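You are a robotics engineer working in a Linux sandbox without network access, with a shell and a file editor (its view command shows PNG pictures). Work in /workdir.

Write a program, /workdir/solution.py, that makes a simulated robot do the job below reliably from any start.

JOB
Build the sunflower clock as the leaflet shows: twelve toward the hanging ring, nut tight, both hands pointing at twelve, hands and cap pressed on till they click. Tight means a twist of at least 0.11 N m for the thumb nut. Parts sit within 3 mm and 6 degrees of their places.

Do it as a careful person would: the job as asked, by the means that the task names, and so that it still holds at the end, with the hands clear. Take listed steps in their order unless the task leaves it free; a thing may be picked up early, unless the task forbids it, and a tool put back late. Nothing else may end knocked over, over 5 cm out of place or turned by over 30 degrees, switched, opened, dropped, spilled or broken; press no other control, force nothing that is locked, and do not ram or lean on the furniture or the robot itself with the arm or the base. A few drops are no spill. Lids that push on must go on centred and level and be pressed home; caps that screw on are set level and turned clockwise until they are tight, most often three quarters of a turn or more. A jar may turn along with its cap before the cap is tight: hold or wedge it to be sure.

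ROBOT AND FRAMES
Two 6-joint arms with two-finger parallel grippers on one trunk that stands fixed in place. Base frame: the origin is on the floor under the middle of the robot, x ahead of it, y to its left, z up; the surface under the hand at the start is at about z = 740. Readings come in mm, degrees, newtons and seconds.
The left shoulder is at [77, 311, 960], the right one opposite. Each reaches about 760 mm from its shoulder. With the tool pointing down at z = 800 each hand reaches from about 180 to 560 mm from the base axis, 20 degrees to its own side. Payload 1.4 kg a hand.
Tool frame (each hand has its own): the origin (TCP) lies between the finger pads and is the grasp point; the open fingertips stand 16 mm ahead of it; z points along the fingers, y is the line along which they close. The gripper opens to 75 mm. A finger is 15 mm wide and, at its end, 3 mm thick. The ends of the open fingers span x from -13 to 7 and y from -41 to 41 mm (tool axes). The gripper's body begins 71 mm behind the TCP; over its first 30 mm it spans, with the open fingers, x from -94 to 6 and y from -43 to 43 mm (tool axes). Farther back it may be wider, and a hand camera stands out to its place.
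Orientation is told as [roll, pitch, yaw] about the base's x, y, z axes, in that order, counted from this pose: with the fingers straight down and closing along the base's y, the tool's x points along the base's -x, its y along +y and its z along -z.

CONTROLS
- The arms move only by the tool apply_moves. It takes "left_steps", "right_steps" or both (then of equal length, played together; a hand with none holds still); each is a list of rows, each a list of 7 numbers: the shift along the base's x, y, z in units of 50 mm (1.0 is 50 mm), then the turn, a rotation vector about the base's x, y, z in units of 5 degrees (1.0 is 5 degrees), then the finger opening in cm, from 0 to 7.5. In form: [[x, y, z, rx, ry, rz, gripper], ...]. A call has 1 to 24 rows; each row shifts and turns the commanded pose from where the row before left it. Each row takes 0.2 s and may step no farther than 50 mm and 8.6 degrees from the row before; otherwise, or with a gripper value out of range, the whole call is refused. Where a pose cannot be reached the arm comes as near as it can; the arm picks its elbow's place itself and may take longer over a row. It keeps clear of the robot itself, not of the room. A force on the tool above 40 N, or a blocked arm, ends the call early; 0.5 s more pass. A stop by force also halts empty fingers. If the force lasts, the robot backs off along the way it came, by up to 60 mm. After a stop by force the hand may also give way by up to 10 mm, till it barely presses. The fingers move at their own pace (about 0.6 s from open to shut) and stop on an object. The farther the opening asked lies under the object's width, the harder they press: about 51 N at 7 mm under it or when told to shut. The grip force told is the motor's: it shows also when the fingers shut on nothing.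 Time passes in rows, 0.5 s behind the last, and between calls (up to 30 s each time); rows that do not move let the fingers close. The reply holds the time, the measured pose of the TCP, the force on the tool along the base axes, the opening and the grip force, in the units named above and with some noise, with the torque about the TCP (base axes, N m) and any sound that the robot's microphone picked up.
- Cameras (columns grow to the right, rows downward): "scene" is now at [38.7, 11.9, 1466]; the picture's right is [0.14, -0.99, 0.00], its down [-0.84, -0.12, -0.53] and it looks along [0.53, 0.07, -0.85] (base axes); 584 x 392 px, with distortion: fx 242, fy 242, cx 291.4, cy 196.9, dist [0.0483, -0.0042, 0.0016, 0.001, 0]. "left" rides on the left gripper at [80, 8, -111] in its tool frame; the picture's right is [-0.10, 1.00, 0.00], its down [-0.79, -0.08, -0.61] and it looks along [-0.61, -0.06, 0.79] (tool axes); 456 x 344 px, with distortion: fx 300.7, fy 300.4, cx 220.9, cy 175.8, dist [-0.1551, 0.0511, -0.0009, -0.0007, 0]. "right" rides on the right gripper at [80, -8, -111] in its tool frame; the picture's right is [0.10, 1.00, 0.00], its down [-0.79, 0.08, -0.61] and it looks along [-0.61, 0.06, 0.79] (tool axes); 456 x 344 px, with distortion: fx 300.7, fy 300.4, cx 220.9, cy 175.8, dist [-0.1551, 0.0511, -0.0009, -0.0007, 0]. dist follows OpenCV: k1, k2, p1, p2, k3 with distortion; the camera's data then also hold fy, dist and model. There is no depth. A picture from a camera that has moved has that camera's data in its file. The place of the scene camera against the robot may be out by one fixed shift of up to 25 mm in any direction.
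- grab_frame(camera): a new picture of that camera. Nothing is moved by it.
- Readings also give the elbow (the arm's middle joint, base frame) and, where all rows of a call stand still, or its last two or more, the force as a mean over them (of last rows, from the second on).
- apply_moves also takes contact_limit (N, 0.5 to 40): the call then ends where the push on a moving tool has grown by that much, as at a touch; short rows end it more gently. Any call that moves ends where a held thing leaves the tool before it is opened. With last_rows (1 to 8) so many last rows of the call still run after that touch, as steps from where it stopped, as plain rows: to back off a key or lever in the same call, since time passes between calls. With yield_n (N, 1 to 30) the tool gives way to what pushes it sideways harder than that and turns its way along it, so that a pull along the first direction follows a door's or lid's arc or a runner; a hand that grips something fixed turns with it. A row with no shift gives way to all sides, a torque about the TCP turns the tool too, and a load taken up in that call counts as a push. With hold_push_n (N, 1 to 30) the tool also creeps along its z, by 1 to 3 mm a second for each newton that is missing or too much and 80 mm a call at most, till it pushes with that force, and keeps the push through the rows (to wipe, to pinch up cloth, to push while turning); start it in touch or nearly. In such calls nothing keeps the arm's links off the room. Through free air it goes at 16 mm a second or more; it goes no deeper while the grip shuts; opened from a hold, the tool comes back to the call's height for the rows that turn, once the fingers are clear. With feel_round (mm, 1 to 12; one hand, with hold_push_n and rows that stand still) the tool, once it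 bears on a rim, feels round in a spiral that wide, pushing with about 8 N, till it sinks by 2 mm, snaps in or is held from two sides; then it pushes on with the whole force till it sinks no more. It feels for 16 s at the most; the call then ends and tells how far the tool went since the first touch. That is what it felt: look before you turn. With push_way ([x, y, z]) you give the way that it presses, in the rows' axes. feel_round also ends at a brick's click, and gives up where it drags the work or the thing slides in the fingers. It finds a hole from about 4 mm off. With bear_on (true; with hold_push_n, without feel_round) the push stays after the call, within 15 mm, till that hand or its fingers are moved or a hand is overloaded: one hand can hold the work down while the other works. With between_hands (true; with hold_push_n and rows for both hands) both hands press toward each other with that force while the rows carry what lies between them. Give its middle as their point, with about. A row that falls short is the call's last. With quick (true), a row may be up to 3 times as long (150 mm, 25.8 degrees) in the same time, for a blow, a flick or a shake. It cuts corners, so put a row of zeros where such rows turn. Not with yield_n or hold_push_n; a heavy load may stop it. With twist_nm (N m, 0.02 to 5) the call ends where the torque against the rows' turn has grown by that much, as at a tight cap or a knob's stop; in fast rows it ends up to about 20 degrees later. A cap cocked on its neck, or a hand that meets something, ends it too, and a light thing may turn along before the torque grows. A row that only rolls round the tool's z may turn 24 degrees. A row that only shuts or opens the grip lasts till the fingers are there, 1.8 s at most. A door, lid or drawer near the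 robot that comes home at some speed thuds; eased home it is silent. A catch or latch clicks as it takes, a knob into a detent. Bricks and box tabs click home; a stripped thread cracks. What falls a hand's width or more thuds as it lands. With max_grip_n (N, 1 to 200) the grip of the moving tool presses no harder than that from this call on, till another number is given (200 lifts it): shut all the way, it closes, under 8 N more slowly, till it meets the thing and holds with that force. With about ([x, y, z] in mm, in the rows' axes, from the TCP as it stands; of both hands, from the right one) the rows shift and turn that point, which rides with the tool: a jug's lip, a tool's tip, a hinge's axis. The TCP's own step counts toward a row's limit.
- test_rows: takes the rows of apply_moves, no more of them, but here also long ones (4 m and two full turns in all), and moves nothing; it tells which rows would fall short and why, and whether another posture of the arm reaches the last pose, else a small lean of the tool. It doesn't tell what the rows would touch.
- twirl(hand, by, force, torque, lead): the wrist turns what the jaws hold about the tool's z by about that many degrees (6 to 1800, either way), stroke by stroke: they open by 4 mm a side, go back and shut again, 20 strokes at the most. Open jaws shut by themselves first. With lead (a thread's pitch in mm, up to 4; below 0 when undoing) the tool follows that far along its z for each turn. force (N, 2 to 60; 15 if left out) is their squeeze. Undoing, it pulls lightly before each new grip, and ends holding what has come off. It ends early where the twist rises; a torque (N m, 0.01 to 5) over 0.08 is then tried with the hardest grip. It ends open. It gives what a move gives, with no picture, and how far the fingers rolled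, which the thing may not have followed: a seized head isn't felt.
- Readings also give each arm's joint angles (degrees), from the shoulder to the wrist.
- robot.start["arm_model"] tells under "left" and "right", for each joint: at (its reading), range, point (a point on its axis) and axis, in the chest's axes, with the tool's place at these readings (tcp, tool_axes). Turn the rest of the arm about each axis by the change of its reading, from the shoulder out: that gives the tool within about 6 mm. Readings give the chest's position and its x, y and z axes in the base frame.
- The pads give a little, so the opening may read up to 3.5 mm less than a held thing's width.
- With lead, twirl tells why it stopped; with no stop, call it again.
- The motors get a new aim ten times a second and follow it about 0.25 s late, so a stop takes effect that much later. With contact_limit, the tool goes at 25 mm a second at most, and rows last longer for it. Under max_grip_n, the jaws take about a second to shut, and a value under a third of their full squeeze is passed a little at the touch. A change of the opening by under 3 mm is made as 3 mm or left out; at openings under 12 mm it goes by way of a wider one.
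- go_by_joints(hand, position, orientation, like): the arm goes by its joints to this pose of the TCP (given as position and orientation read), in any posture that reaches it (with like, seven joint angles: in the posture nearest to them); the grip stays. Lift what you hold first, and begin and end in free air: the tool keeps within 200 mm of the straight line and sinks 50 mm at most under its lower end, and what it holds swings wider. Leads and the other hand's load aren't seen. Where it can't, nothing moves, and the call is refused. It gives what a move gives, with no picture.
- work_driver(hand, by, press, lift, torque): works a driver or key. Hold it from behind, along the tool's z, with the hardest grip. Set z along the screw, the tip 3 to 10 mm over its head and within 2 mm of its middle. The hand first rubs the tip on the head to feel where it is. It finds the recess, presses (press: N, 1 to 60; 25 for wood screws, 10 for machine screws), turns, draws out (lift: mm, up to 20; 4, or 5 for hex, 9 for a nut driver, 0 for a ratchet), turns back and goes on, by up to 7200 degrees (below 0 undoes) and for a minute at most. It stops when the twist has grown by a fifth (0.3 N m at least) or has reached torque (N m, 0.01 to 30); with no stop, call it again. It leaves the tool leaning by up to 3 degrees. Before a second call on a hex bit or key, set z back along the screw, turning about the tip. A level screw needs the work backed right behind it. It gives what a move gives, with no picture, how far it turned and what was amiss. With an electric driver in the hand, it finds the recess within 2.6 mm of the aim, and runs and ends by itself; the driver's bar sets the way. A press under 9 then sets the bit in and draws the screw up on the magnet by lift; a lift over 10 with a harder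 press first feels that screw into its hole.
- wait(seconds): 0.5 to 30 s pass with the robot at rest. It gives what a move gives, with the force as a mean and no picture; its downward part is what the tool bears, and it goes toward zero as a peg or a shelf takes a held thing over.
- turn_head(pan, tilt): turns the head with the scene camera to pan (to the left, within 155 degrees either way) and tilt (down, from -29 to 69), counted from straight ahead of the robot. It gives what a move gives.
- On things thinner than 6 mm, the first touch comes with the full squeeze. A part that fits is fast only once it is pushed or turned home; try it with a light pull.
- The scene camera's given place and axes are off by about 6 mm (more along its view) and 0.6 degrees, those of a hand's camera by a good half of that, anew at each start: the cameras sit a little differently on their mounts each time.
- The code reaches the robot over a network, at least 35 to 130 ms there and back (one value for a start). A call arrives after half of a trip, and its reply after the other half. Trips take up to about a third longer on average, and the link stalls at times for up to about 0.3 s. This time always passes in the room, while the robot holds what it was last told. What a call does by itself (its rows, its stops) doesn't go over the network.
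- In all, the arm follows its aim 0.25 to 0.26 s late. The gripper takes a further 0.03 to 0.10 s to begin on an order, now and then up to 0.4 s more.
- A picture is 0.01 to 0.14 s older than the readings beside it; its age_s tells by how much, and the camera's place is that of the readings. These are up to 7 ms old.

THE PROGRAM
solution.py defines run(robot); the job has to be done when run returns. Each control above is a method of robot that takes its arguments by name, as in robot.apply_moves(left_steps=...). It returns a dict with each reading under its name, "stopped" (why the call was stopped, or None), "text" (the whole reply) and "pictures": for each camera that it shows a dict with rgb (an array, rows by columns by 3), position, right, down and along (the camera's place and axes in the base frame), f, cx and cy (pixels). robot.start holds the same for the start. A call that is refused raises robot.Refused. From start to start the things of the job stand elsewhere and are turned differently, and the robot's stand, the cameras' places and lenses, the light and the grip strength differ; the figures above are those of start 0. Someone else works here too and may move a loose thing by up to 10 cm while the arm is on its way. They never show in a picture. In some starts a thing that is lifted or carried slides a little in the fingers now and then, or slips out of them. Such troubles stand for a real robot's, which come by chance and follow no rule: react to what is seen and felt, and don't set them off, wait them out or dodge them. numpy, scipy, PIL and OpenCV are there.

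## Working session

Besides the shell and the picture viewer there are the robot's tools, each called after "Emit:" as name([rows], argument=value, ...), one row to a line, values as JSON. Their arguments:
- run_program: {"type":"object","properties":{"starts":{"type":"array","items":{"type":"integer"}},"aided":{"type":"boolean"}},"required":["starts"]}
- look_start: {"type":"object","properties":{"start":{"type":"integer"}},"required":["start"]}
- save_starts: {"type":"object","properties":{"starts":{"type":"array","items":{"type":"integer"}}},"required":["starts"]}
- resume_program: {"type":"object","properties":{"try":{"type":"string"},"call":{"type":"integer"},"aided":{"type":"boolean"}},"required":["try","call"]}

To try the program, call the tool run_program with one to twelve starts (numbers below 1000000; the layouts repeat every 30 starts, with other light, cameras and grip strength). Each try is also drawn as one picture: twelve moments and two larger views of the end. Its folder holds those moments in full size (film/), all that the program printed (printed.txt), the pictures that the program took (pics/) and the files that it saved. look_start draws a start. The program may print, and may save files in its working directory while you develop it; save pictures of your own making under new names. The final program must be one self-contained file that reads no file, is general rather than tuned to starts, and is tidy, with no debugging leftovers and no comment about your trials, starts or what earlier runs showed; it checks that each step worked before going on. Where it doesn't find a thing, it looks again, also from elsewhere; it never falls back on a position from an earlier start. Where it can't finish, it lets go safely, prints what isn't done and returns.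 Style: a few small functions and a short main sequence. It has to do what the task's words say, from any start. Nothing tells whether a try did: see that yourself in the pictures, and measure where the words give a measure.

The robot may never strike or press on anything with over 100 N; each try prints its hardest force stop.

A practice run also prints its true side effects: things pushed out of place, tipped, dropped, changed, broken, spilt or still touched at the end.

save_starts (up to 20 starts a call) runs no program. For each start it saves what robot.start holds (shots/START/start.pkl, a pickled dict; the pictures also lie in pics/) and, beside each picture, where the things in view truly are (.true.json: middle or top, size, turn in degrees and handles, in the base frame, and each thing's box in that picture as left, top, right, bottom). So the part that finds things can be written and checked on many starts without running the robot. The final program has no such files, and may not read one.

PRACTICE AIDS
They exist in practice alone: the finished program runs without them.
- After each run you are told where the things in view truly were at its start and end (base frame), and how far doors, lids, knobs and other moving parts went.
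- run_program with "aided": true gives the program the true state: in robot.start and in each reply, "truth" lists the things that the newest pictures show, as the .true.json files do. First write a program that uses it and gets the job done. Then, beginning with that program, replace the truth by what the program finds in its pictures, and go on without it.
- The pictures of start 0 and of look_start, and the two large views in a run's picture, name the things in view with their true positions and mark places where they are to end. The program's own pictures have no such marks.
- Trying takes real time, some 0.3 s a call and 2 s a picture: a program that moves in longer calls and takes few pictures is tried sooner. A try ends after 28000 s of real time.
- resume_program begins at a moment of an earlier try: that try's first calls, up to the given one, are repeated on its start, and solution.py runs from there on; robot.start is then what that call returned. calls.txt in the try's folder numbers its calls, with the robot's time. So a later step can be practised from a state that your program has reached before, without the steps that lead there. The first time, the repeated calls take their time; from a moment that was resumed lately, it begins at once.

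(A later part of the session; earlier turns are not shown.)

```bash
cd /workdir; cat src/b_shapes.py src/c_vision.py
```

```text
# ---------------------------------------------------------------- shapes of the parts

class Shape:
    """A body made of convex solids, each given as (colour, corner points)."""

    def __init__(self, solids, spacing=2.0):
        self.solids = solids
        self.colours = np.array([colour for colour, _ in solids])
        self.points = np.vstack([points for _, points in solids])
        self.radius = norm(self.points, axis=1).max()
        hulls = [ConvexHull(points) for _, points in solids]
        planes = [np.unique(hull.equations.round(5), axis=0) for hull in hulls]
        self.first = np.cumsum([0] + [len(p) for p in planes[:-1]])
        self.planes = np.vstack(planes).astype(np.float32)
        self.marks = np.array([[*mark, k] for k, hull in enumerate(hulls) for mark in edge_marks(hull, spacing)])

    def cast(self, eye, rays):
        """Distance and colour of the first solid that each ray meets, in the shape's own axes."""
        normals = self.planes[:, :3]
        slope = rays.astype(np.float32) @ normals.T
        slope[slope == 0] = 1e-9
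        reach = -(normals @ eye + self.planes[:, 3]).astype(np.float32) / slope
        enter = np.maximum.reduceat(np.where(slope < 0, reach, 0), self.first, axis=1)
        leave = np.minimum.reduceat(np.where(slope > 0, reach, np.inf), self.first, axis=1)
        enter[enter >= leave] = np.inf
        return enter.min(1), self.colours[enter.argmin(1)]


def edge_marks(hull, spacing):
    """Points along a solid's edges, each with the edge's direction and its two faces' normals."""
    for i, neighbours in enumerate(hull.neighbors):
        for j in neighbours[neighbours > i]:
            one, other = hull.equations[[i, j], :3]
            if one @ other < 0.9999:
                a, b = hull.points[np.intersect1d(hull.simplices[i], hull.simplices[j])]
                count = max(1, round(norm(b - a) / spacing))
                for share in (np.arange(count) + 0.5) / count:
                    yield [*(a + share * (b - a)), *unit(b - a), *one, *other]


def slab(half_outline, low, high, yaw=0.0):
    """A prism whose outline is mirrored in its x axis."""
    corners = [(x, y * s, z) for x, y in half_outline for s in (1, -1) for z in (low, high)]
    return carry(frame(yaw=yaw), np.unique(corners, axis=0))


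def box(*ranges):
    return np.array(list(itertools.product(*ranges)), float)


def lathe(*profile, sides=24):
    angles = np.arange(sides) * 2 * np.pi / sides
    return np.array([(r * np.cos(a), r * np.sin(a), z) for r, z in profile for a in angles])


def clock_hand(colour, blade, bore):
    return Shape([(colour, lathe((9, 0), (9, 8.5), (8.5, 9))), (colour, slab(blade, 0, 3)),
                  ("hole", lathe((bore, 8.9), (bore, 9.05), sides=12))], 1.5)


@functools.cache
def fingers(opening):
    levels = [(16, -2, 0, 3.0), (-10.5, -27, 0.4, 7.5), (-55, -69, 22, 26)]
    solids = []
    for s in (1, -1):
        rings = [[(x, s * (opening / 2 + y), z) for x, y in ((far, inner), (6, inner), (6, outer), (far, inner + 1))]
                 for z, far, inner, outer in levels]
        solids += [("dark", np.array(rings[0] + rings[1])), ("dark", np.array(rings[1] + rings[2]))]
    return Shape(solids)


PALM = Shape([("palm", box((-94, 10), (-70, 70), (-110, -46)))], 50)
CAMERA = box((58, 102), (-30, 30), (-133, -89))
TRAY = Shape([("grey", box((-170, 170), (-420, 420), (TABLE - BOARD, 0)))], 8)
ROUND_TRAY = Shape([("leaflet", box((180, 400), (-215, 215), (0, 300))),
                    ("counter", box((-400, 400), (-900, -585), (0, 220)))], 500)
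STAND = Shape([("stand", box((0, 175), (-700, 700), (0, 895)))], 500)

# The clock's origin is the middle of the star's top, with x toward the hanging ring.
STAR = BOARD + 24
RING = np.array([135.0, 0, -3])
SLOTS = [frame(yaw=22.5 + 45 * k) @ frame((84.8, 0, 0)) for k in range(8)]
BACK_SHAPE = Shape(
    [("foot", lathe((87, -24), (87, -5.5), sides=32)), ("orange", lathe((98.1, -5.5), (98.1, 0), sides=48)),
     ("green", np.vstack([slab([(33.15, 11.15)], 0, 7.35, 22.5 + 45 * k) for k in range(8)])),
     ("boss", box((-7.8, 7.8), (-7.8, 7.8), (7.35, 23))), ("metal", lathe((4.3, 23), (4.3, 38.7), sides=12)),
     ("metal", lathe((3, 38.7), (3, 50), sides=12)), ("metal", lathe((2, 50), (2, 66), sides=12))]
    + [("orange", slab([(125, 0), (113, 12.4), (102, 20.2), (90, 26.5)], -5.5, 0, 45 * k)) for k in range(8)]
    + [("green", slab([(34.9, 2.4), (59.15, 16.07)], 0, 7.35, 45 * k)) for k in range(8)], 2.5)
PETAL_SHAPE = Shape([
    ("yellow", slab([(-50, 9.85), (-21.6, 6.7)], 0, 10)),
    ("yellow", slab([(-21.6, 11.4), (-8.9, 19.5), (7.9, 22.4), (25.7, 18.4), (40.1, 9), (50, 0)], 0, 10))])
FACE_SHAPE = Shape([("brown", lathe((66, 0), (66, 5), sides=64)), ("brown", lathe((18, 5), (18, 18))),
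                    ("hole", box((-8.4, 8.4), (-8.4, 8.4), (17.9, 18.05)))])
NUT_SHAPE = Shape([("brass", lathe((13.3, 0), (14, 0.7), (14, 8.3), (13.3, 9), sides=32)),
                   ("hole", lathe((5, 8.9), (5, 9.05), sides=16))])
HOUR_SHAPE = clock_hand("green", [(6, 2.9), (24.3, 6), (40, 0)], 3.2)
MINUTE_SHAPE = clock_hand("white", [(6, 3), (38, 4), (60, 0)], 2.2)
CAP_SHAPE = Shape([("red", lathe((7.3, 0), (7.5, 7), (7.5, 9.2), (4, 12)))], 1.5)

# yaws: the turns to look for; hold: where the fingertips go to grip it; turns: how the hand may stand to it;
# touches: where a fingertip may drag it
Part = namedtuple("Part", "name shape colour yaws width hold turns touches")
ALL_ROUND, ALONG, ORIGIN = range(0, 360, 15), (0, -25, 25, 180, 155, 205), np.zeros(3)
BACK = Part("clock back", BACK_SHAPE, "green", range(0, 45, 5), 16, np.array([0, 0, 11]), (0, 90, 180, 270),
            lathe((75, 0), sides=8))
PETAL = Part("petal", PETAL_SHAPE, "yellow", ALL_ROUND, 45, np.array([8, 0, 0]), (180, 0),
             np.vstack([box((8, -10, 28, -38), [0], [10]), box([8], (-11, 11), [10])]))
FACE = Part("face", FACE_SHAPE, "brown", [0], 36, np.array([0, 0, 5]), ALL_ROUND, lathe((42, 5), sides=8))
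NUT = Part("thumb nut", NUT_SHAPE, "brass", [0], 28, ORIGIN, [0], box([0], [0], [9]))
HOUR = Part("hour hand", HOUR_SHAPE, "green", ALL_ROUND, 18, ORIGIN, ALONG, box([0], [0], [9]))
MINUTE = Part("minute hand", MINUTE_SHAPE, "white", range(0, 360, 10), 18, ORIGIN, ALONG, box([0], [0], [9]))
CAP = Part("cap", CAP_SHAPE, "red", [0], 15, ORIGIN, [0], box([0], [0], [12]))

# ---------------------------------------------------------------- seeing

def ramp(value, zero, one):
    return np.clip((value - zero) / (one - zero), 0, 1)


TINTS = {  # how much a hue, saturation and brightness look like each colour, from 0 to 1
    "yellow": lambda h, s, v: (ramp(h, 39, 49) + ramp(h, 49, 57) / 4) * ramp(h, 88, 70) * ramp(s * v, 0.1, 0.65),
    "green": lambda h, s, v: ramp(h, 50, 90) * ramp(h, 180, 150) * ramp(s, 0.1, 0.28),
    "orange": lambda h, s, v: ramp(h, 70, 48) * ramp(h, 10, 22) * ramp(s, 0.15, 0.85),
    "brass": lambda h, s, v: ramp(h, 70, 52) * ramp(h, 28, 38) * ramp(s, 0.3, 0.75) * ramp(v, 1.3, 0.5),
    "brown": lambda h, s, v: ramp(h, 44, 28) * ramp(h, -25, -5) * ramp(s, 0.08, 0.3) * ramp(v, 0.8, 0.45),
    "red": lambda h, s, v: ramp(abs(h), 20, 6) * ramp(s, 0.25, 0.65),
    "white": lambda h, s, v: ramp(v, 0.3, 1.0) * ramp(s, 0.45, 0.2),
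    "grey": lambda h, s, v: ramp(s, 0.32, 0.2) * ramp(v, 0.15, 0.22) * ramp(v, 0.66, 0.56),
    "dark": lambda h, s, v: ramp(v, 0.6, 0.15) * ramp(s, 0.8, 0.3),
    "hole": lambda h, s, v: 1 - v ** 0.4,
}


def tint(rgb, colour):
    h, s, v = np.moveaxis(cv2.cvtColor(np.float32(rgb), cv2.COLOR_RGB2HSV), -1, 0)
    return TINTS[colour](wrap(h - 90) + 90, s, v)


def white_balance(picture):
    rgb = picture["rgb"] / 255
    grey = rgb[(tint(rgb, "grey") > 0.5) & (rgb.max(2) > 0.3)]
    return np.median(grey[:, 1:2] / grey, axis=0) if len(grey) > 500 else np.ones(3)


def camera_pose(picture):
    pose = frame(picture["position"])
    pose[:3, :3] = Rotation.from_matrix(np.c_[picture["right"], picture["down"], picture["along"]]).as_matrix()
    return pose


class View:
    """A picture, the pose it was taken from, and the (shape, pose) pairs known to stand in it."""

    def __init__(self, picture, gains, pose, things=()):
        rgb = np.float32(picture["rgb"]) / 255
        self.rgb = np.float32(np.clip(rgb * (gains + (1 - gains) * ramp(rgb, 0.9, 1)), 0, 1))
        self.focal = np.array([picture["f"], picture.get("fy", picture["f"])])
        self.centre = np.array([picture["cx"], picture["cy"]])
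        self.distortion = picture.get("dist", np.zeros(5))
        self.pose, self.things = pose, list(things)

    @property
    def eye(self):
        return self.pose[:3, 3]

    def project(self, points):
        local = carry(inv(self.pose), points)
        x, y = np.moveaxis(np.clip(local[..., :2] / np.maximum(local[..., 2:], 1e-3), -3, 3), -1, 0)
        k1, k2, p1, p2, k3 = self.distortion
        rr = np.minimum(x * x + y * y, 3)
        scale = 1 + rr * (k1 + rr * (k2 + rr * k3))
        return np.stack([x * scale + 2 * p1 * x * y + p2 * (rr + 2 * x * x),
                         y * scale + 2 * p2 * x * y + p1 * (rr + 2 * y * y)], -1) * self.focal + self.centre

    def sample(self, pixels):
        return cv2.remap(self.rgb, np.float32(pixels), None, cv2.INTER_CUBIC,
                         borderMode=cv2.BORDER_REPLICATE).clip(0, 1)

    def covers(self, pixels):
        return np.all((pixels > 4) & (pixels < np.array(self.rgb.shape[1::-1]) - 5), axis=-1)

    def cast(self, points, extra=()):
        """Along the rays through the points: how far behind each the first thing lies, and its colour."""
        rays = points - self.eye
        ways = unit(rays)
        depth, colour = np.full(len(rays), np.inf), np.full(len(rays), "", "U8")
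        for shape, pose in [*self.things, *extra]:
            eye = carry(inv(pose), self.eye)
            near = np.flatnonzero((ways @ (self.eye - pose[:3, 3])) ** 2 > eye @ eye - shape.radius ** 2)
            distance, hit = shape.cast(eye, ways[near] @ pose[:3, :3])
            first = distance < depth[near]
            depth[near[first]], colour[near[first]] = distance[first], hit[first]
        return depth - norm(rays, axis=1), colour

    def look_up(self, points, extra=()):
        """The colours at a 2-D array of points, and which of them can be seen."""
        pixels = self.project(points)
        free = self.cast(points.reshape(-1, 3), extra)[0].reshape(points.shape[:2]) > -8
        return self.sample(pixels), self.covers(pixels) & free


def outline(view, shape, pose):
    """The marks on a shape's visible outline, with their colours and outward normals in the picture."""
    points = carry(pose, shape.marks[:, :3])
    way, one, other = (shape.marks[:, i:i + 3] @ pose[:3, :3].T for i in (3, 6, 9))
    rays = points - view.eye
    index = np.flatnonzero(((one * rays).sum(1) * (other * rays).sum(1) < 0) & view.covers(view.project(points)))
    points, rays, way = points[index], rays[index], way[index]
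    out = unit(np.cross(rays, way))
    out *= (np.sign((out * (one + other)[index]).sum(1)) * (rays @ view.pose[:3, 2]) / view.focal[0])[:, None]
    colours = shape.colours[shape.marks[index, 12].astype(int)]
    keep = np.isin(colours, [*TINTS, "metal"])
    for offset, allowance in ((-2.5, 10), (-1, 4), (1, 10), (3, 10)):
        behind, seen = view.cast(points + offset * out, [(shape, pose)])
        keep &= ((seen == colours) == (offset < 0)) & (behind > -allowance - 3 * norm(offset * out, axis=1))
    pixels = view.project(points)
    normals = unit(view.project(points + 0.1 * way) - pixels)[:, ::-1] * [1, -1]
    normals *= np.sign((normals * (view.project(points + out) - pixels)).sum(1))[:, None]
    return shape.marks[index[keep], :3], colours[keep], pixels[keep], normals[keep]


def find_edges(view, colours, pixels, normals, reach):
    """Along each normal: the offset in pixels at which the colour ends, and how sure that is."""
    steps = np.arange(-reach - 3, reach + 3.01, 0.5)
    lines = pixels[:, None] + steps[:, None] * normals[:, None]
    strips = sum(view.sample(lines + k * normals[:, None, ::-1] * [1, -1]) for k in (-1, 0, 1)) / 3
    drop = np.full(strips.shape[:2], 0.12)
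    for colour in set(colours) - {"metal"}:
        own = tint(strips[colours == colour], colour)
        drop[colours == colour] = -6.3 * gaussian_filter1d(own, 2.5, axis=1, order=1)
    slope = norm(gaussian_filter1d(strips, 1.2, axis=1, order=1), axis=2)
    peak = (slope >= np.roll(slope, 1, 1)) & (slope > np.roll(slope, -1, 1)) & (abs(steps) <= reach)
    best = (peak * drop * np.sqrt(slope) * np.exp(-0.5 * (steps / reach) ** 2)).argmax(1).clip(1, len(steps) - 2)
    row = np.arange(len(best))
    before, at, after = (slope[row, best + k] for k in (-1, 0, 1))
    fine = np.clip((before - after) / np.minimum(before - 2 * at + after, -1e-9), -1, 1) / 4
    return steps[best] + fine, ramp(drop[row, best], 0.02, 0.16) * ramp(at, 0.003, 0.012) * peak[row, best]


def edge_terms(view, shape, pose, reach):
    """Per outline mark: how it moves with the pose, how far off it is, and its weight."""
    marks, colours, pixels, normals = outline(view, shape, pose)
    if len(marks) == 0:
        return np.zeros((0, 8))
    slopes = rates(lambda change: (view.project(carry(nudge(pose, change), marks)) * normals).sum(1), np.zeros(6))
    return np.column_stack([slopes, *find_edges(view, colours, pixels, normals, reach)])


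def fit(views, shape, guess, slack, reaches=(12, 8, 5, 3, 2, 2), start=None):
    """The pose near a guess that lays the shape's outline on the pictures' edges, and the share that agrees."""
    pose, pull = guess if start is None else start, np.diag(1 / np.square(slack))
    for reach in reaches:
        terms = np.vstack([edge_terms(view, shape, pose, reach) for view in views])
        if len(terms) < 12:
            return pose, 0.0
        slopes, offsets, sure = terms[:, :6], terms[:, 6], terms[:, 7]
        change, back = np.zeros(6), gap(pose, guess)
        for scale in np.geomspace(reach, reach / 5, 6):
            weights = sure / (1 + ((offsets - slopes @ change) / scale) ** 2) ** 2
            change = np.linalg.solve(slopes.T @ (slopes * weights[:, None]) + pull,
                                     slopes.T @ (weights * offsets) + pull @ back)
        pose = nudge(pose, change)
    return pose, float(np.mean((sure > 0.2) & (abs(offsets - slopes @ change) < 1)))


def stencil(shape, colour, yaw, slant, step):
    """What a shape covers of a plan view, seen at a slant, and a band round that."""
    solids = [carry(frame(yaw=yaw), points) for own, points in shape.solids if own == colour]
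    flat = [(points[:, :2] + points[:, 2:] * slant) / step for points in solids]
    band = max(2, round(6 / step))
    half = int(max(abs(points).max() for points in flat)) + band + 2
    inner = np.zeros((2 * half + 1, 2 * half + 1), np.uint8)
    for points in flat:
        cv2.fillConvexPoly(inner, cv2.convexHull(np.int32((points + half) * 16)), 1, shift=4)
    grown = cv2.dilate(inner, cv2.getStructuringElement(cv2.MORPH_ELLIPSE, (2 * band + 1, 2 * band + 1)))
    return np.float32(inner), np.float32(grown - inner)


def search(view, shape, colour, yaws, middle, half, step):
    """Yields (score, pose), best first, where the picture, laid flat, has a patch of that colour and shape."""
    x, y = np.meshgrid(*(np.arange(-reach, reach, step) for reach in half))
    points = np.stack([x, y, 0 * x], -1) + middle
    rgb, seen = view.look_up(points)
    seen = cv2.erode(np.float32(seen), np.ones((5, 5)))
    wide = np.ones((int(shape.points[:, 1].max() / step) * 2 + 5,) * 2)
    own = cv2.morphologyEx(np.float32(tint(rgb, colour)), cv2.MORPH_TOPHAT, wide) * seen
    ray = middle - view.eye
    scores = []
    for yaw in yaws:
        means = []
        for mask in stencil(shape, colour, yaw, ray[:2] / max(-ray[2], 20), step):
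            total, area = (cv2.filter2D(image, -1, mask, borderType=cv2.BORDER_CONSTANT) for image in (own, seen))
            means.append((total / np.maximum(area, 0.5), area / mask.sum()))
        scores.append((means[0][0] - means[1][0]) * ramp(means[0][1], 0.2, 0.8) * ramp(means[1][1], 0.1, 0.5))
    best, turn = np.max(scores, 0), np.argmax(scores, 0)
    while best.max() > 0:
        at = np.unravel_index(best.argmax(), best.shape)
        pose = frame(points[at], yaws[turn[at]])
        yield float(best[at]), pose
        best[norm(carry(inv(pose), points) / (1.3, 0.8, 1), axis=2) < shape.radius] = 0


def spot(view, part, middle, half, step, count, resting):
    """The likeliest few (pose, score) pairs of a part; resting(pose) tells the height and slack it has there."""
    found = []
    reaches = np.geomspace(2 + 6 * view.focal[0] / norm(middle - view.eye), 2, 5)
    for score, pose in itertools.islice(search(view, part.shape, part.colour, part.yaws, middle, half, step), count):
        height, slack = resting(pose)
        ray = pose[:3, 3] - view.eye
        pose[:3, 3] += ray * (height - pose[2, 3]) / ray[2]
        guesses = [pose, pose @ frame((10, 0, 0), 180)] if part is PETAL else [pose]
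        pose, share = max((fit([view], part.shape, guess, slack, reaches) for guess in guesses), key=second)
        if part is FACE:
            pose, match = toward_twelve(view, pose)
            share *= ramp(match, 0.2, 0.5)
        found.append((pose, min(2 * score, 1) * share))
    return sorted(found, key=second, reverse=True)


def toward_ring(view, clock):
    """A clock pose, turned so that it points at the hanging ring."""
    circles = np.array([lathe((radius, 0)) + RING for radius in (12, 5, 19)])
    shifted = np.vstack([circles + (x, y, 0) for x in (-2, 0, 2) for y in (-2, 0, 2)])

    def contrast(pose):
        rgb, seen = view.look_up(carry(pose, shifted))
        on, inside, outside = np.moveaxis(rgb[..., 2].reshape(9, 3, -1), 1, 0)
        return np.mean(on - np.maximum(inside, outside), axis=1).max() * seen.mean()

    return max((clock @ frame(yaw=yaw) for yaw in range(0, 360, 45)), key=contrast)


@functools.cache
def dial():
    """Points in rings round the face, and how light its numerals and its pointer make each."""
    drawing, font = np.zeros((700, 700), np.float32), cv2.FONT_HERSHEY_SIMPLEX
    for hour in range(1, 13):
        width, height = cv2.getTextSize(str(hour), font, 2.6, 10)[0]
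        x, y = 350 + 258 * np.sin(hour * np.pi / 6), 350 - 258 * np.cos(hour * np.pi / 6)
        cv2.putText(drawing, str(hour), (int(x - width / 2) + 3, int(y + height / 2) - 4), font, 2.6, 1, 10)
    cv2.fillConvexPoly(drawing, np.array([(350, 145), (325, 190), (375, 190)]), 1)
    points = np.array([lathe((radius, 5.5), sides=720) for radius in range(28, 63)])
    pixels = np.float32(350 - 5 * points[..., 1::-1])
    light = cv2.remap(cv2.GaussianBlur(drawing, (0, 0), 5), pixels, None, cv2.INTER_LINEAR)
    return points, light - light.mean()


def toward_twelve(view, face):
    """A face pose, turned so that it points at the twelve, and how well the numerals match."""
    points, drawn = dial()
    rgb, seen = view.look_up(carry(face, points))
    light = (rgb[..., 2] - rgb[..., 2][seen].sum() / max(seen.sum(), 1)) * seen
    match = np.fft.irfft(np.fft.rfft(light) * np.fft.rfft(drawn).conj()).sum(0)
    return face @ frame(yaw=match.argmax() / 2), match.max() / (norm(light) * norm(drawn) + 1e-9)
```

```bash
cd /workdir; cat src/d_arm.py
```

```text
# ---------------------------------------------------------------- moving

CRUISE = 885.0  # height of the tool between places
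STIFFNESS = np.array([80, 80, 80, 20, 20, 10]) * 1000 * np.radians(1) ** 2  # N mm for one degree squared
FRICTION = np.array([[-0.5, -1.9, -1.1, -1.15, -0.75, -0.7], [0.5, 1.05, 1.1, 1.15, 0.75, 0.7]])


class Arm:
    """An arm whose joint readings are off by offsets, and whose aim has to lead them against friction."""

    def __init__(self, robot, side):
        self.robot, self.side = robot, side
        self.read(robot.start)
        self.aim, self.opening = self.joints, 75.0
        self.offsets, self.leads = np.zeros(6), FRICTION.copy()
        self.held, self.hold = None, None
        picture = robot.start["pictures"][side]
        self.gains = white_balance(picture)
        self.mount = self.told_mount = inv(self.pose) @ camera_pose(picture)

    @property
    def pose(self):
        return tool_pose(self.side, self.joints + self.offsets)

    def read(self, reply):
        s, side = SIDES[self.side], self.side
        a = reply[side + "_joint angles"]
        q = np.array([-s * a[0], a[1], a[3], a[4], s * (a[5] - 90), s * a[6]])
        miss = reply[side + "_position"] - tool_pose(side, q)[:3, 3]
        self.joints = q + np.linalg.pinv(rates(lambda x: tool_pose(side, x)[:3, 3], q)) @ miss
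        self.width, self.force = reply[side + "_width"], np.array(reply[side + "_wrist_force"])
        self.clicked = "click" in reply["text"]

    def play(self, aims, rest=1):
        """Sends the aim through a list of joint vectors, a row each where the step allows."""
        poses, rows = [tool_pose(self.side, q) for q in (self.aim, *aims, *[aims[-1]] * rest)], []
        for a, b in zip(poses, poses[1:]):
            shift, turn = b[:3, 3] - a[:3, 3], a[:3, :3] @ gap(a, b)[3:]
            count = int(max(norm(shift) / 49, norm(turn) / 8.5)) + 1
            rows += [[*(shift / count / 50), *(turn / count / 5), self.opening / 10]] * count
        self.aim = aims[-1]
        for first in range(0, len(rows), 24):
            reply = self.robot.apply_moves(**{self.side + "_steps": np.array(rows[first:first + 24]).tolist()})
            self.read(reply)
            if reply["stopped"] or "now the measured one" in reply["text"]:
                self.aim = self.joints
                raise Missed(f"the {self.side} arm was stopped: {reply['stopped']}")

    def follow(self, path, rest=1, learn=True):
        """Takes the true joints along a path, and learns how far each one lags."""
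        aims, aim, last, run = [], self.aim, self.joints, np.zeros(6)
        for q in np.array(path) - self.offsets:
            step = np.where(abs(q - last) > np.where((q - last) * run > 0, 0, 0.06), q - last, 0)
            run = np.where(step * run < 0, 0, run) + step
            aim = np.where(step != 0, q + np.where(step > 0, self.leads[1], self.leads[0]), aim)
            last = last + step
            aims.append(aim)
        self.play(aims, rest)
        if learn:
            lag = np.clip(self.aim - self.joints, FRICTION - 0.8, FRICTION + 0.8)
            self.leads += (run * [[-1], [1]] > 0.3) * (lag - self.leads) / 2

    def trim(self, point, target, tolerance=0.25):
        """Brings a point of the tool over a target in small steps of the wrist."""
        def place(q):
            return carry(tool_pose(self.side, q + self.offsets), point)[:2]

        for _ in range(8):
            miss = target[:2] - place(self.joints)
            if norm(miss) < tolerance:
                break
            step, lag = np.zeros(6), self.aim - self.joints
            step[3:5] = np.linalg.solve(rates(place, self.joints)[:, 3:5], miss)
            lead = 0.5 * np.where(step > 0, self.leads[1], self.leads[0])
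            step += np.where((abs(step) > 0.03) & ((lead - lag) * step > 0), lead - lag, 0)
            self.play([self.aim + step])

    def push(self, force, rest=1):
        """Bears down with a force in newtons, without a sideways part."""
        drop = -rates(lambda q: tool_pose(self.side, q + self.offsets)[2:3, 3], self.joints)[0]
        give = force * drop / STIFFNESS
        end = self.joints + give + np.clip(give, *self.leads)
        self.play(np.linspace(self.aim, end, int(abs(end - self.aim).max() / 1.5) + 2)[1:], rest)

    def line(self, start, end, speed):
        """The joints along a straight way, which slows down toward its end."""
        change = gap(start, end)
        count = int(max(norm(change[:3]) / speed, norm(change[3:]) / 6) * 1.5) + 1
        shares = np.sin(np.arange(1, count + 1) / count * np.pi / 2)
        return [joints_for(self.side, between(start, end, share)) for share in shares]

    def slide(self, pose, speed=20, **options):
        self.follow(self.line(self.pose, pose, speed), **options)

    def travel(self, pose):
        """Goes up, over at cruising height, and down to a pose."""
        over = [raised(end, max(0, CRUISE - end[2, 3])) for end in (self.pose, pose)]
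        start, end = (joints_for(self.side, p) for p in over)
        count = int(max(apart(*over) / 40, abs(end - start).max() / 7)) + 1
        across = [tool_pose(self.side, q) for q in np.linspace(start, end, count + 1)[1:]]
        self.follow(self.line(self.pose, over[0], 40)
                    + [joints_for(self.side, raised(p, max(0, CRUISE - p[2, 3]))) for p in across]
                    + self.line(over[1], pose, 40))

    def park(self):
        away = frame((260, 440 * SIDES[self.side], 1010)) @ FLIP
        if apart(self.pose, away) > 25:
            self.travel(away)

    def set_opening(self, opening):
        self.opening = opening
        self.play([self.aim], rest=1)

    def look(self, things=()):
        picture = self.robot.grab_frame(camera=self.side)["pictures"][self.side]
        self.joints = joints_for(self.side, camera_pose(picture) @ inv(self.told_mount))
        own = [(fingers(round(self.width)), self.pose), (PALM, self.pose)]
        return View(picture, self.gains, self.pose @ self.mount, [*own, *things])

    def find_fingers(self):
        """Finds out how the camera sits, from where it sees the open fingers."""
        view = self.look()
        shape = view.things.pop(0)[0]
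        seen, share = fit([view], shape, self.pose, (5, 5, 5, 0.3, 0.3, 0.3), (20, 12, 8, 5, 3, 2, 2))
        if share > 0.4:
            self.mount = inv(seen) @ view.pose
```

```bash
cd /workdir; cat src/e_bench.py
```

```text
# ---------------------------------------------------------------- knowing where things are

class Thing:
    def __init__(self, part, pose):
        self.part, self.pose = part, pose


class Relief:
    """The heights of what stands on the table, each widened a little, or much."""

    def __init__(self, things):
        heights = np.full((900, 500), TABLE, np.float32)
        solids = [carry(pose, points) for shape, pose in things for _, points in shape.solids]
        for points in sorted(solids, key=lambda points: points[:, 2].max()):
            cv2.fillConvexPoly(heights, cv2.convexHull(np.int32(points[:, :2] / 2 + (0.5, 450.5))), points[:, 2].max())
        self.maps = {wide: cv2.dilate(heights, np.ones((wide + 1,) * 2)) for wide in (2, 12)}

    def under(self, points, wide=2):
        x, y = np.clip(points[:, :2] / 2 + (0.5, 450.5), 0, (499, 899)).astype(int).T
        return self.maps[wide][y, x]

    def resting(self, part, pose):
        """The height at which a part would lie at a place, and how far its pose may differ from that."""
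        rim = carry(pose, part.shape.marks[::4, :3])
        low, high = np.percentile(self.under(np.vstack([rim + shift for shift in box((-4, 4), (-4, 4), [0])])), (0, 95))
        if part is BACK:
            return STAR, (5, 5, 2, 0.5, 0.5, 10)
        return (low + high) / 2, (5, 5, 1, 0.5, 0.5, 10) if high - low < 1 else (5, 5, 5, 8, 8, 10)


class Bench:
    """The arms, and what is known of the things on the table."""

    def __init__(self, robot):
        self.robot, self.arms = robot, [Arm(robot, side) for side in SIDES]
        self.tray, self.clock = None, Thing(BACK, None)
        self.loose, self.mounted = [], []  # mounted things have their poses in the clock's axes
        self.scene_shift = np.zeros(3)
        self.doubt = np.diag(np.square([1.5] * 12 + [0.0] * 3))  # of the arms' offsets and the clock's x, y, yaw

    def things(self, but=None):
        """The (shape, pose) pairs of the parts."""
        parts = [(thing, thing.pose) for thing in (self.clock, *self.loose)]
        parts += [(thing, self.clock.pose @ thing.pose) for thing in self.mounted]
        return [(thing.part.shape, pose) for thing, pose in parts if thing is not but]

    def relief(self, but=None):
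        return Relief([(TRAY, self.tray), (ROUND_TRAY, self.tray), (STAND, np.eye(4)), *self.things(but)])

    def missing(self, part):
        return (8 if part is PETAL else 1) - sum(thing.part is part for thing in self.loose + self.mounted)

    @property
    def work_spot(self):
        """A place on the board that both hands reach well."""
        return np.array([self.tray[0, 3] - 100, 10, STAR])

    def nearest_arm(self, thing):
        return min(self.arms, key=lambda arm: norm(thing.pose[:3, 3] - shoulder(arm.side)))

    def use(self, arm):
        for other in self.arms:
            if other is not arm:
                other.park()

    def overview(self):
        """A picture of the whole table, and the clock's pose in it."""
        self.use(None)
        picture = self.robot.grab_frame(camera="scene")["pictures"]["scene"]
        view = View(picture, white_balance(picture), frame(self.scene_shift) @ camera_pose(picture))
        _, guess = next(search(view, TRAY, "grey", range(-12, 13, 3), np.array([550, 50, BOARD]), (330, 700), 8))
        tray, share = fit([view], TRAY, guess, (40, 40, 15, 0.2, 0.2, 1), (20, 12, 8, 5, 3, 2, 2))
        self.tray = level(tray, BOARD)
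        view.pose = self.tray @ inv(tray) @ view.pose
        middle = carry(self.tray, (-90, 0, STAR - BOARD))
        clock, score = spot(view, BACK, middle, (295, 510), 2.5, 1, lambda _: (STAR, (5, 5, 2, 0.1, 0.1, 10)))[0]
        if min(share, score) < 0.35:
            raise Missed("the board and the clock back were not seen")
        return view, toward_ring(view, clock)

    def survey(self):
        view, self.clock.pose = self.overview()
        self.loose = []
        for part in (FACE, PETAL, HOUR, MINUTE, CAP, NUT):
            count = self.missing(part)
            view.things = [(ROUND_TRAY, self.tray), *self.things()]
            resting = functools.partial(self.relief().resting, part)
            found = count and spot(view, part, carry(self.tray, (-90, 0, 0)), (295, 510), 2.5, count + 2, resting)
            self.loose += [Thing(part, pose) for pose, score in (found or [])[:count] if score > 0.4]

    def calibrate(self):
        """Finds the arms' offsets from views of the clock, and then the scene camera's."""
        self.robot.turn_head(pan=5, tilt=58)
        self.clock.pose = self.overview()[1]
        for arm, turns in zip(self.arms, ((50, 0, -50), (-50, 0, 50))):
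            arm.find_fingers()
            self.use(arm)
            for turn in turns:
                yaw = bearing(self.clock.pose[:3, 3] - shoulder(arm.side)) + turn
                arm.travel(raised(level(self.clock.pose, 0), 900) @ frame(yaw=yaw - heading(self.clock.pose))
                           @ frame((-100, 0, 0), pitch=-5 - turn / 10) @ FLIP)
                self.sight_clock(arm, moved=not self.doubt[12, 12])
        self.scene_shift[:2] += (self.clock.pose - self.overview()[1])[:2, 3]
        self.survey()

    def sight_clock(self, arm, moved=True):
        """Looks where the clock is. It lies level at a known height, which also tells the arm's offsets."""
        held = [(arm.held.part.shape, arm.pose @ arm.hold)] if arm.held else []
        view = arm.look(self.things(but=self.clock) + held)
        shape, first = BACK_SHAPE, 6 * self.arms.index(arm)
        unsure = np.sqrt(self.doubt[first + 1, first + 1])
        slack = (10, 10, 1 + 10 * unsure, 0.3 + 2 * unsure, 0.3 + 2 * unsure, 10)
        pose, share = fit([view], shape, self.clock.pose, slack)
        if share < 0.7:
            pose = spot(view, BACK, self.clock.pose[:3, 3], (170, 170), 2, 1, lambda _: (STAR, slack))[0][0]
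            pose = pose @ frame(yaw=45 * round(wrap(heading(self.clock.pose) - heading(pose)) / 45))
            pose, share = fit([view], shape, pose, slack)
        if share < 0.5:
            raise Missed("the clock is not where it was")
        seen = inv(view.pose) @ pose

        def miss(x):
            camera = tool_pose(arm.side, arm.joints + x[first:first + 6]) @ arm.mount
            return gap(frame((x[12], x[13], STAR), x[14]), camera @ seen)

        state = np.r_[self.arms[0].offsets, self.arms[1].offsets, self.clock.pose[:2, 3], heading(self.clock.pose)]
        for moved in (moved, True):
            doubt = self.doubt + np.diag(np.square([0.03] * 12 + [30.0 * moved] * 3))
            slopes = rates(miss, state)
            weights = inv(slopes @ doubt @ slopes.T + np.diag(np.square([0.8] * 3 + [0.25] * 3)))
            if miss(state) @ weights @ miss(state) < 30:
                break
        gain = doubt @ slopes.T @ weights
        better = state - gain @ miss(state)
        better -= gain @ (miss(better) - miss(state) - slopes @ (better - state))
        self.doubt = doubt - gain @ slopes @ doubt
        self.arms[0].offsets, self.arms[1].offsets = better[:6], better[6:12]
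        self.clock.pose = arm.pose @ arm.mount @ seen

    def locate(self, arm, thing):
        """Looks closely for a thing round its last place."""
        if thing is self.clock:
            return self.sight_clock(arm)
        view = arm.look(self.things(but=thing))
        resting = functools.partial(self.relief(but=thing).resting, thing.part)
        found = spot(view, thing.part, thing.pose[:3, 3], (130, 130), 1.5, 3, resting)
        pose, score = max(found or [(thing.pose, 0)], key=lambda one: one[1] - apart(one[0], thing.pose) / 300)
        if score < 0.5:
            raise Missed(f"the {thing.part.name} is not where it was")
        thing.pose = pose


# ---------------------------------------------------------------- choosing grips

ROOM = 7  # between an open finger and the part
PITCHES = (-10, 3, -22, -34, 16, 28)
BODY = np.vstack([box(range(-94, 11, 20), range(-48, 49, 16), [-68]), box((58, 80, 102), (-30, -10, 10, 30), (-89, -133)),
                  box((-85, -5), (-40, 40), (-160, -240))])
Plan = namedtuple("Plan", "arm tool target kind")


def grip(part, turn, pitch):
    """The tool's pose in a part's axes, with the fingertips' lowest edge at the part's hold."""
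    return frame(part.hold + np.array([0, 0, abs(pitch) * 0.07]), turn, pitch) @ FLIP @ frame(-TIP)


def strain(relief, arm, tool, opening):
    """How awkward a tool pose is; infinite if it is out of reach or something is in the way."""
    if norm(tool[:3, 3] - shoulder(arm.side)) > 790 or (margin := joint_margin(arm.side, tool)) < 0:
        return np.inf
    tips, body = carry(tool, fingers(opening).marks[::5, :3]), carry(tool, BODY)
    sunk = (relief.under(tips) - tips[:, 2]).max()
    if sunk > 6 or (relief.under(body, 12) - body[:, 2]).max() > -6:
        return np.inf
    return 10 / (margin + 3) + max(sunk, 0) / 3 + abs(tilt(tool @ FLIP) - 10) / 15


def holds(relief, part, poses, ways):
    """For each (arm, turn, pitch) that can hold a part at one of some poses: the least strain, and that pose."""
    best = {}
    for way in ways:
        tool = grip(part, *way[1:])
        costs = [strain(relief, way[0], pose @ tool, part.width + 2 * ROOM) for pose in poses]
        if min(costs, default=np.inf) < np.inf:
            best[way] = min(costs), poses[np.argmin(costs)]
    return best


def alike(part, pose):
    """The poses of a part that can't be told from one pose."""
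    return [pose @ frame(yaw=yaw) for yaw in (ALL_ROUND if len(part.turns) == 1 else [0])]


def spare_places(bench, relief, thing):
    """Free, flat places for a thing, clear of the clock's way to the work spot; the nearest come first."""
    radius = thing.part.shape.radius
    way = np.linspace(bench.clock.pose[:2, 3], bench.work_spot[:2], 8)
    disc = lathe((radius + 5, 0), (radius * 0.6, 0), (radius * 0.2, 0), sides=20)
    places = []
    for place in box(range(290, 600, 15), bench.tray[1, 3] + np.arange(-450, 451, 15), [0]):
        heights = np.r_[relief.under(place + disc), relief.under(place + disc, 12)]
        if np.ptp(heights) < 1 and heights[0] < BOARD + 1 and norm(way - place[:2], axis=1).min() > 155 + radius:
            places.append(place + (0, 0, heights[0]))

    def awkward(place):
        return norm(place - thing.pose[:3, 3]) / 3 + max(60, min(abs(norm(place - shoulder(s)) - 480) for s in SIDES))

    chosen = []
    for place in sorted(places, key=awkward):
        if all(norm(place - other) > 60 for other in chosen):
            chosen.append(place)
    return chosen[:8]


def plan(bench, thing, goal, aside=False):
    """How to take a thing to its goal, or else to a place from which it can be taken there. None if out of reach."""
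    part, relief = thing.part, bench.relief(but=thing)
    ways = list(itertools.product(bench.arms, part.turns, PITCHES))
    takes = holds(relief, part, alike(part, thing.pose), ways)
    sets = holds(relief, part, alike(part, goal), [way for way in ways if part is not PETAL or way[1] == 180])

    def best(first, then):
        return min(((way, first[way][0] + then[way][0]) for way in first if way in then), key=second, default=(None, 50))

    way, target = best(takes, sets)[0], None
    if way and not aside:
        target = sets[way][1]
    elif takes and part is not BACK:
        least = np.inf
        for rank, place in enumerate(spare_places(bench, relief, thing)):
            for yaw in range(0, 360, 30) if len(part.turns) > 1 else [0]:
                there = holds(relief, part, alike(part, frame(place, yaw)), {**takes, **sets})
                (one, cost), more = best(takes, there), best(there, sets)[1]
                if one and cost + more + rank / 8 < least:
                    way, target, least = one, there[one][1], cost + more + rank / 8
            if least < 3 + rank:
                break
    if target is not None:
        thing.pose = takes[way][1]
        return Plan(way[0], thing.pose @ grip(part, *way[1:]), target, "set" if apart(target, goal) < 1 else "move")


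def plan_drag(bench, thing):
    """How to draw a thing that can't be gripped to a spare place, with the shut fingers' tips on top of it."""
    part, relief = thing.part, bench.relief(but=thing)
    arm = bench.nearest_arm(thing)
    outline_points = carry(thing.pose, part.shape.marks[::4, :3])
    floor = relief.under(outline_points).max()

    def bumps(place):
        shifts = np.linspace(0, place - thing.pose[:3, 3], 20)
        return sum(relief.under(outline_points + shift, 12).max() > max(floor, BOARD) + 1 for shift in shifts) + (
            20 * (place[2] > floor + 1))

    place = min(spare_places(bench, relief, thing), key=bumps)
    target = frame(place, heading(thing.pose))
    options = []
    for touch, lean, turn in itertools.product(part.touches, (-25, 0, 20, 30, 38, 45, 50), (0, 90, -90)):
        point = carry(thing.pose, touch)
        tool = frame(point, bearing(point - shoulder(arm.side)), -lean) @ frame(yaw=turn) @ FLIP @ frame(-TIP)
        overhang = floor - relief.under(point + box((-6, 6), (-6, 6), [0])).min()
        options.append((tool, strain(relief, arm, tool, 0) + norm(touch[:2] - part.hold[:2]) / 30 + overhang / 4))
    tool, cost = min(options, key=second)
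    if cost == np.inf:
        raise Missed(f"the {part.name} is out of reach")
    return Plan(arm, tool, target, "drag")
```

```bash
cd /workdir; cat dev/util.py dev/build.py dev/shim.py dev/mock.py dev/mont.py dev/crop.py
```

```text
import sys,json,pickle,cv2,numpy as np
sys.path.insert(0,'/workdir/dev')
np.set_printoptions(precision=2,suppress=True,linewidth=170)
def loadpic(path):
    d=json.load(open(path[:-4]+'.json')); d={k:(np.array(v) if isinstance(v,list) else v) for k,v in d.items()}
    d['rgb']=cv2.imread(path)[:,:,::-1].copy(); return d

def draw(view,shape,pose,s=2,im=None,crop=0):
    import lib
    if im is None: im=cv2.resize((view.rgb[:,:,::-1]*255).astype(np.uint8),None,fx=s,fy=s,interpolation=cv2.INTER_CUBIC)
    m,c,px,n=lib.outline(view,shape,pose)
    if len(m):
        off,sure=lib.find_edges(view,c,px,n,2)
        for u,o,w in zip(px,off,sure):
            cv2.circle(im,tuple(np.int32(((u+.5)*s-.5)*16)),12,(255,0,0) if w>.2 and abs(o)<1 else (255,0,255),-1,cv2.LINE_AA,4)
    if crop:
        u=np.int32(view.project(pose[:3,3])*s);im=cv2.copyMakeBorder(im,crop,crop,crop,crop,0);u=np.clip(u,0,np.array(im.shape[1::-1])-2*crop);im=im[u[1]:u[1]+2*crop,u[0]:u[0]+2*crop]
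    return im
def sheet(ims,cols,out='/tmp/a.png'):
    H=max(i.shape[0] for i in ims);W=max(i.shape[1] for i in ims);M=np.zeros((-(-len(ims)//cols)*H,cols*W,3),np.uint8)
    for k,i in enumerate(ims): M[k//cols*H:k//cols*H+i.shape[0],k%cols*W:k%cols*W+i.shape[1]]=i
    cv2.imwrite(out,M)
import sys,glob
mode=sys.argv[1]
src=''.join(open(f).read() for f in sorted(glob.glob('/workdir/src/*.py')))
if mode=='lib': open('/workdir/dev/lib.py','w').write(src); sys.exit()
open('/workdir/dev/lib.py','w').write(src)
if mode!='final':
    src+='\n'+open('/workdir/dev/shim.py').read()
    if mode!='dev': src+='\n'+open(f'/workdir/dev/{mode}.py').read()
open('/workdir/solution.py','w').write(src)


# ---------------------------------------------------------------- development shim
import pickle, time, os, traceback
np.set_printoptions(precision=2, suppress=True, linewidth=170)
LOG = []
NOW = {"t": 0.0, "n": 0, "pic": 0}


class Spy:
    def __init__(self, robot):
        self.real, self.start, self.Refused = robot, robot.start, robot.Refused

    def __getattr__(self, name):
        if name.startswith("__") or name == "real":

        def call(**kw):
            r = getattr(self.real, name)(**kw)
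            NOW["n"] += 1
            NOW["t"] = r.get("t", NOW["t"])
            NOW["reply"] = r
            if r.get("pictures"):
                NOW["pic"] = NOW["n"]
            LOG.append((NOW["n"], name, kw, {k: v for k, v in r.items() if k != "pictures"}))
            extra = [l for l in r["text"].split("\n") if l and not l.startswith(("left_", "right_", "chest", "head", "t:")) and "joints allow" not in l]
            if extra and name != "grab_frame":
                say("   >>", name, " | ".join(extra)[:300])
            return r
        return call


def say(*a):
    print(f"[{NOW['n']} {NOW['t']:.0f}s]", *[round(float(x), 2) if isinstance(x, (float, np.floating)) else x for x in a])


def dump():
    pickle.dump(LOG, open("log.pkl", "wb"))
import sys;sys.path.insert(0,'/workdir/dev')
from ts import *
PARTS={'wooden petal':PETAL,'seed face':FACE,'thumb nut':NUT,'end cap':CAP,'hour hand':HOUR,'minute hand':MINUTE}
def bench_of(s):
    class R: start=pickle.load(open(f'/workdir/shots/{s}/start.pkl','rb'))
    b=Bench(R);T=truth(s);seen=[]
    c=[t for t in T if t['name']=='clock back'][0];b.clock.pose=frame((*c['centre'][:2],STAR),c['yaw']+90)@frame((-12,0,0))
    tr=[t for t in T if 'board' in t['name']];b.tray=frame((*tr[0]['centre'][:2],BOARD)) if tr else level(b.clock.pose,BOARD)
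    for t in T:
        if t['name'] in PARTS:
            p=PARTS[t['name']];yaw=t['yaw']+(90 if p in(FACE,HOUR,MINUTE) else 0);h=p.shape.points[:,2].max()
            P=frame(t['centre'],yaw)@frame(({HOUR.name:-15.5,MINUTE.name:-25.5}.get(p.name,0),0,-h/2))
            if t.get('tilt',0)>3:
                r=b.relief();best=None
                for a in range(0,360,15):
                    Q=frame(t['centre'])@frame(yaw=a)@frame(pitch=t['tilt'])@frame(yaw=yaw-a)@frame((0,0,-h/2));m=carry(Q,p.shape.marks[:,:3]);pen=(Relief([(TRAY,b.tray)]).under(m)-m[:,2]).max()
                    if best is None or pen<best[0]: best=pen,Q
                if p is PETAL: P=best[1]
            b.loose.append(Thing(p,P))
    return b
if __name__=='__main__':
  for s in map(int,sys.argv[1:] or range(30)):
    b=bench_of(s);o=[];t0=time.time()
    def do(th,goal,aside=False):
        txt=th.part.name[:3]
        for _ in range(4):
            p=plan(b,th,goal,aside)
            if p is None:
                try: p=plan_drag(b,th)
                except Missed: txt+=f' FAIL{th.pose[:2,3]}';break
                txt+=f' D{apart(th.pose,p.target):.0f}'
            txt+=f" {p.arm.side[0]}{tilt(p.tool@FLIP):.0f}";th.pose=p.target
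            if p.kind=='set' or aside and p.kind=='move': break
        else: txt+=' FAIL'
        o.append(txt)
    def slot_for(th,clock):
        side=min(SIDES,key=lambda s:norm(shoulder(s)-th.pose[:3,3]));az=bearing(clock[:3,3]-shoulder(side))
        free=[S for S in SLOTS if not any(m.pose is S for m in b.mounted)]
        off=[wrap(heading(clock@S)+180-az) for S in free]
        k=min(range(len(free)),key=lambda k:SIDES[side]*off[k] if abs(off[k])<85 else 100+abs(off[k]))
        return free[k],off[k]
    W=frame(b.work_spot,heading(b.clock.pose))
    for th in list(b.loose):
        pts=carry(th.pose,th.part.shape.points)[:,:2]
        if norm(pts-W[:2,3],axis=1).min()<150 or min(norm(pts-w,axis=1).min() for w in np.linspace(b.clock.pose[:2,3],W[:2,3],6))<100:
            do(th,W@slot_for(th,W)[0] if th.part is PETAL else raised(W,10),True);o[-1]='*'+o[-1]
    do(b.clock,W)
    for th in sorted([t for t in b.loose if t.part is PETAL],key=lambda t:norm(t.pose[:3,3]-shoulder('left')) if t.pose[1,3]>10 else 0):
        S,off=slot_for(th,b.clock.pose)
        if abs(off)>85: do(b.clock,b.clock.pose@frame(yaw=-np.clip(off,-110,110)));S,off=slot_for(th,b.clock.pose)
        do(th,b.clock.pose@S);b.loose.remove(th);th.pose=S;b.mounted.append(th)
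    for p,z in((FACE,10),(NUT,28),(HOUR,38.7),(MINUTE,50),(CAP,59)):
        for th in [t for t in b.loose if t.part is p]:
            do(th,raised(b.clock.pose,z+(3 if p is CAP else 0)));b.loose.remove(th);th.pose=frame((0,0,z));b.mounted.append(th)
    print(s,round(time.time()-t0),'|'.join(o).replace('pet ','p '),round(heading(b.clock.pose)))
import sys,cv2,numpy as np
# mont.py out cols scale [r] files...
out,cols,sc=sys.argv[1],int(sys.argv[2]),float(sys.argv[3]); fs=sys.argv[4:]
rot=fs[0]=='r'
if rot: fs=fs[1:]
ims=[]
for f in fs:
    im=cv2.imread(f)
    if rot: im=im[::-1,::-1]
    im=cv2.resize(im,None,fx=sc,fy=sc,interpolation=cv2.INTER_CUBIC if sc>=1 else cv2.INTER_AREA)
    cv2.putText(im,f.split('/')[-1][:-4],(4,14),0,0.5,(255,0,255),1); ims.append(im)
H=max(i.shape[0] for i in ims);W=max(i.shape[1] for i in ims)
rows=(len(ims)+cols-1)//cols
M=np.zeros((rows*H,cols*W,3),np.uint8)
for k,i in enumerate(ims): M[k//cols*H:k//cols*H+i.shape[0],k%cols*W:k%cols*W+i.shape[1]]=i
cv2.imwrite(out,M)
import sys,cv2,numpy as np
# crop.py out cols size  file:cx:cy:half ...   (coordinates in the 180-rotated picture)
out,cols,S=sys.argv[1],int(sys.argv[2]),int(sys.argv[3]); ims=[]
for a in sys.argv[4:]:
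    f,x,y,h=a.split(':');x,y,h=int(x),int(y),int(h)
    im=cv2.imread(f)
    if 'scene' not in f: im=im[::-1,::-1]
    im=cv2.copyMakeBorder(im,h,h,h,h,0)[y:y+2*h,x:x+2*h]
    im=cv2.resize(im,(S,S),interpolation=cv2.INTER_CUBIC);cv2.putText(im,f.split('/')[-1][:-4],(4,14),0,0.5,(255,0,255),1);ims.append(im)
while len(ims)%cols: ims.append(ims[0]*0)
cv2.imwrite(out,np.vstack([np.hstack(ims[i:i+cols]) for i in range(0,len(ims),cols)]))
```

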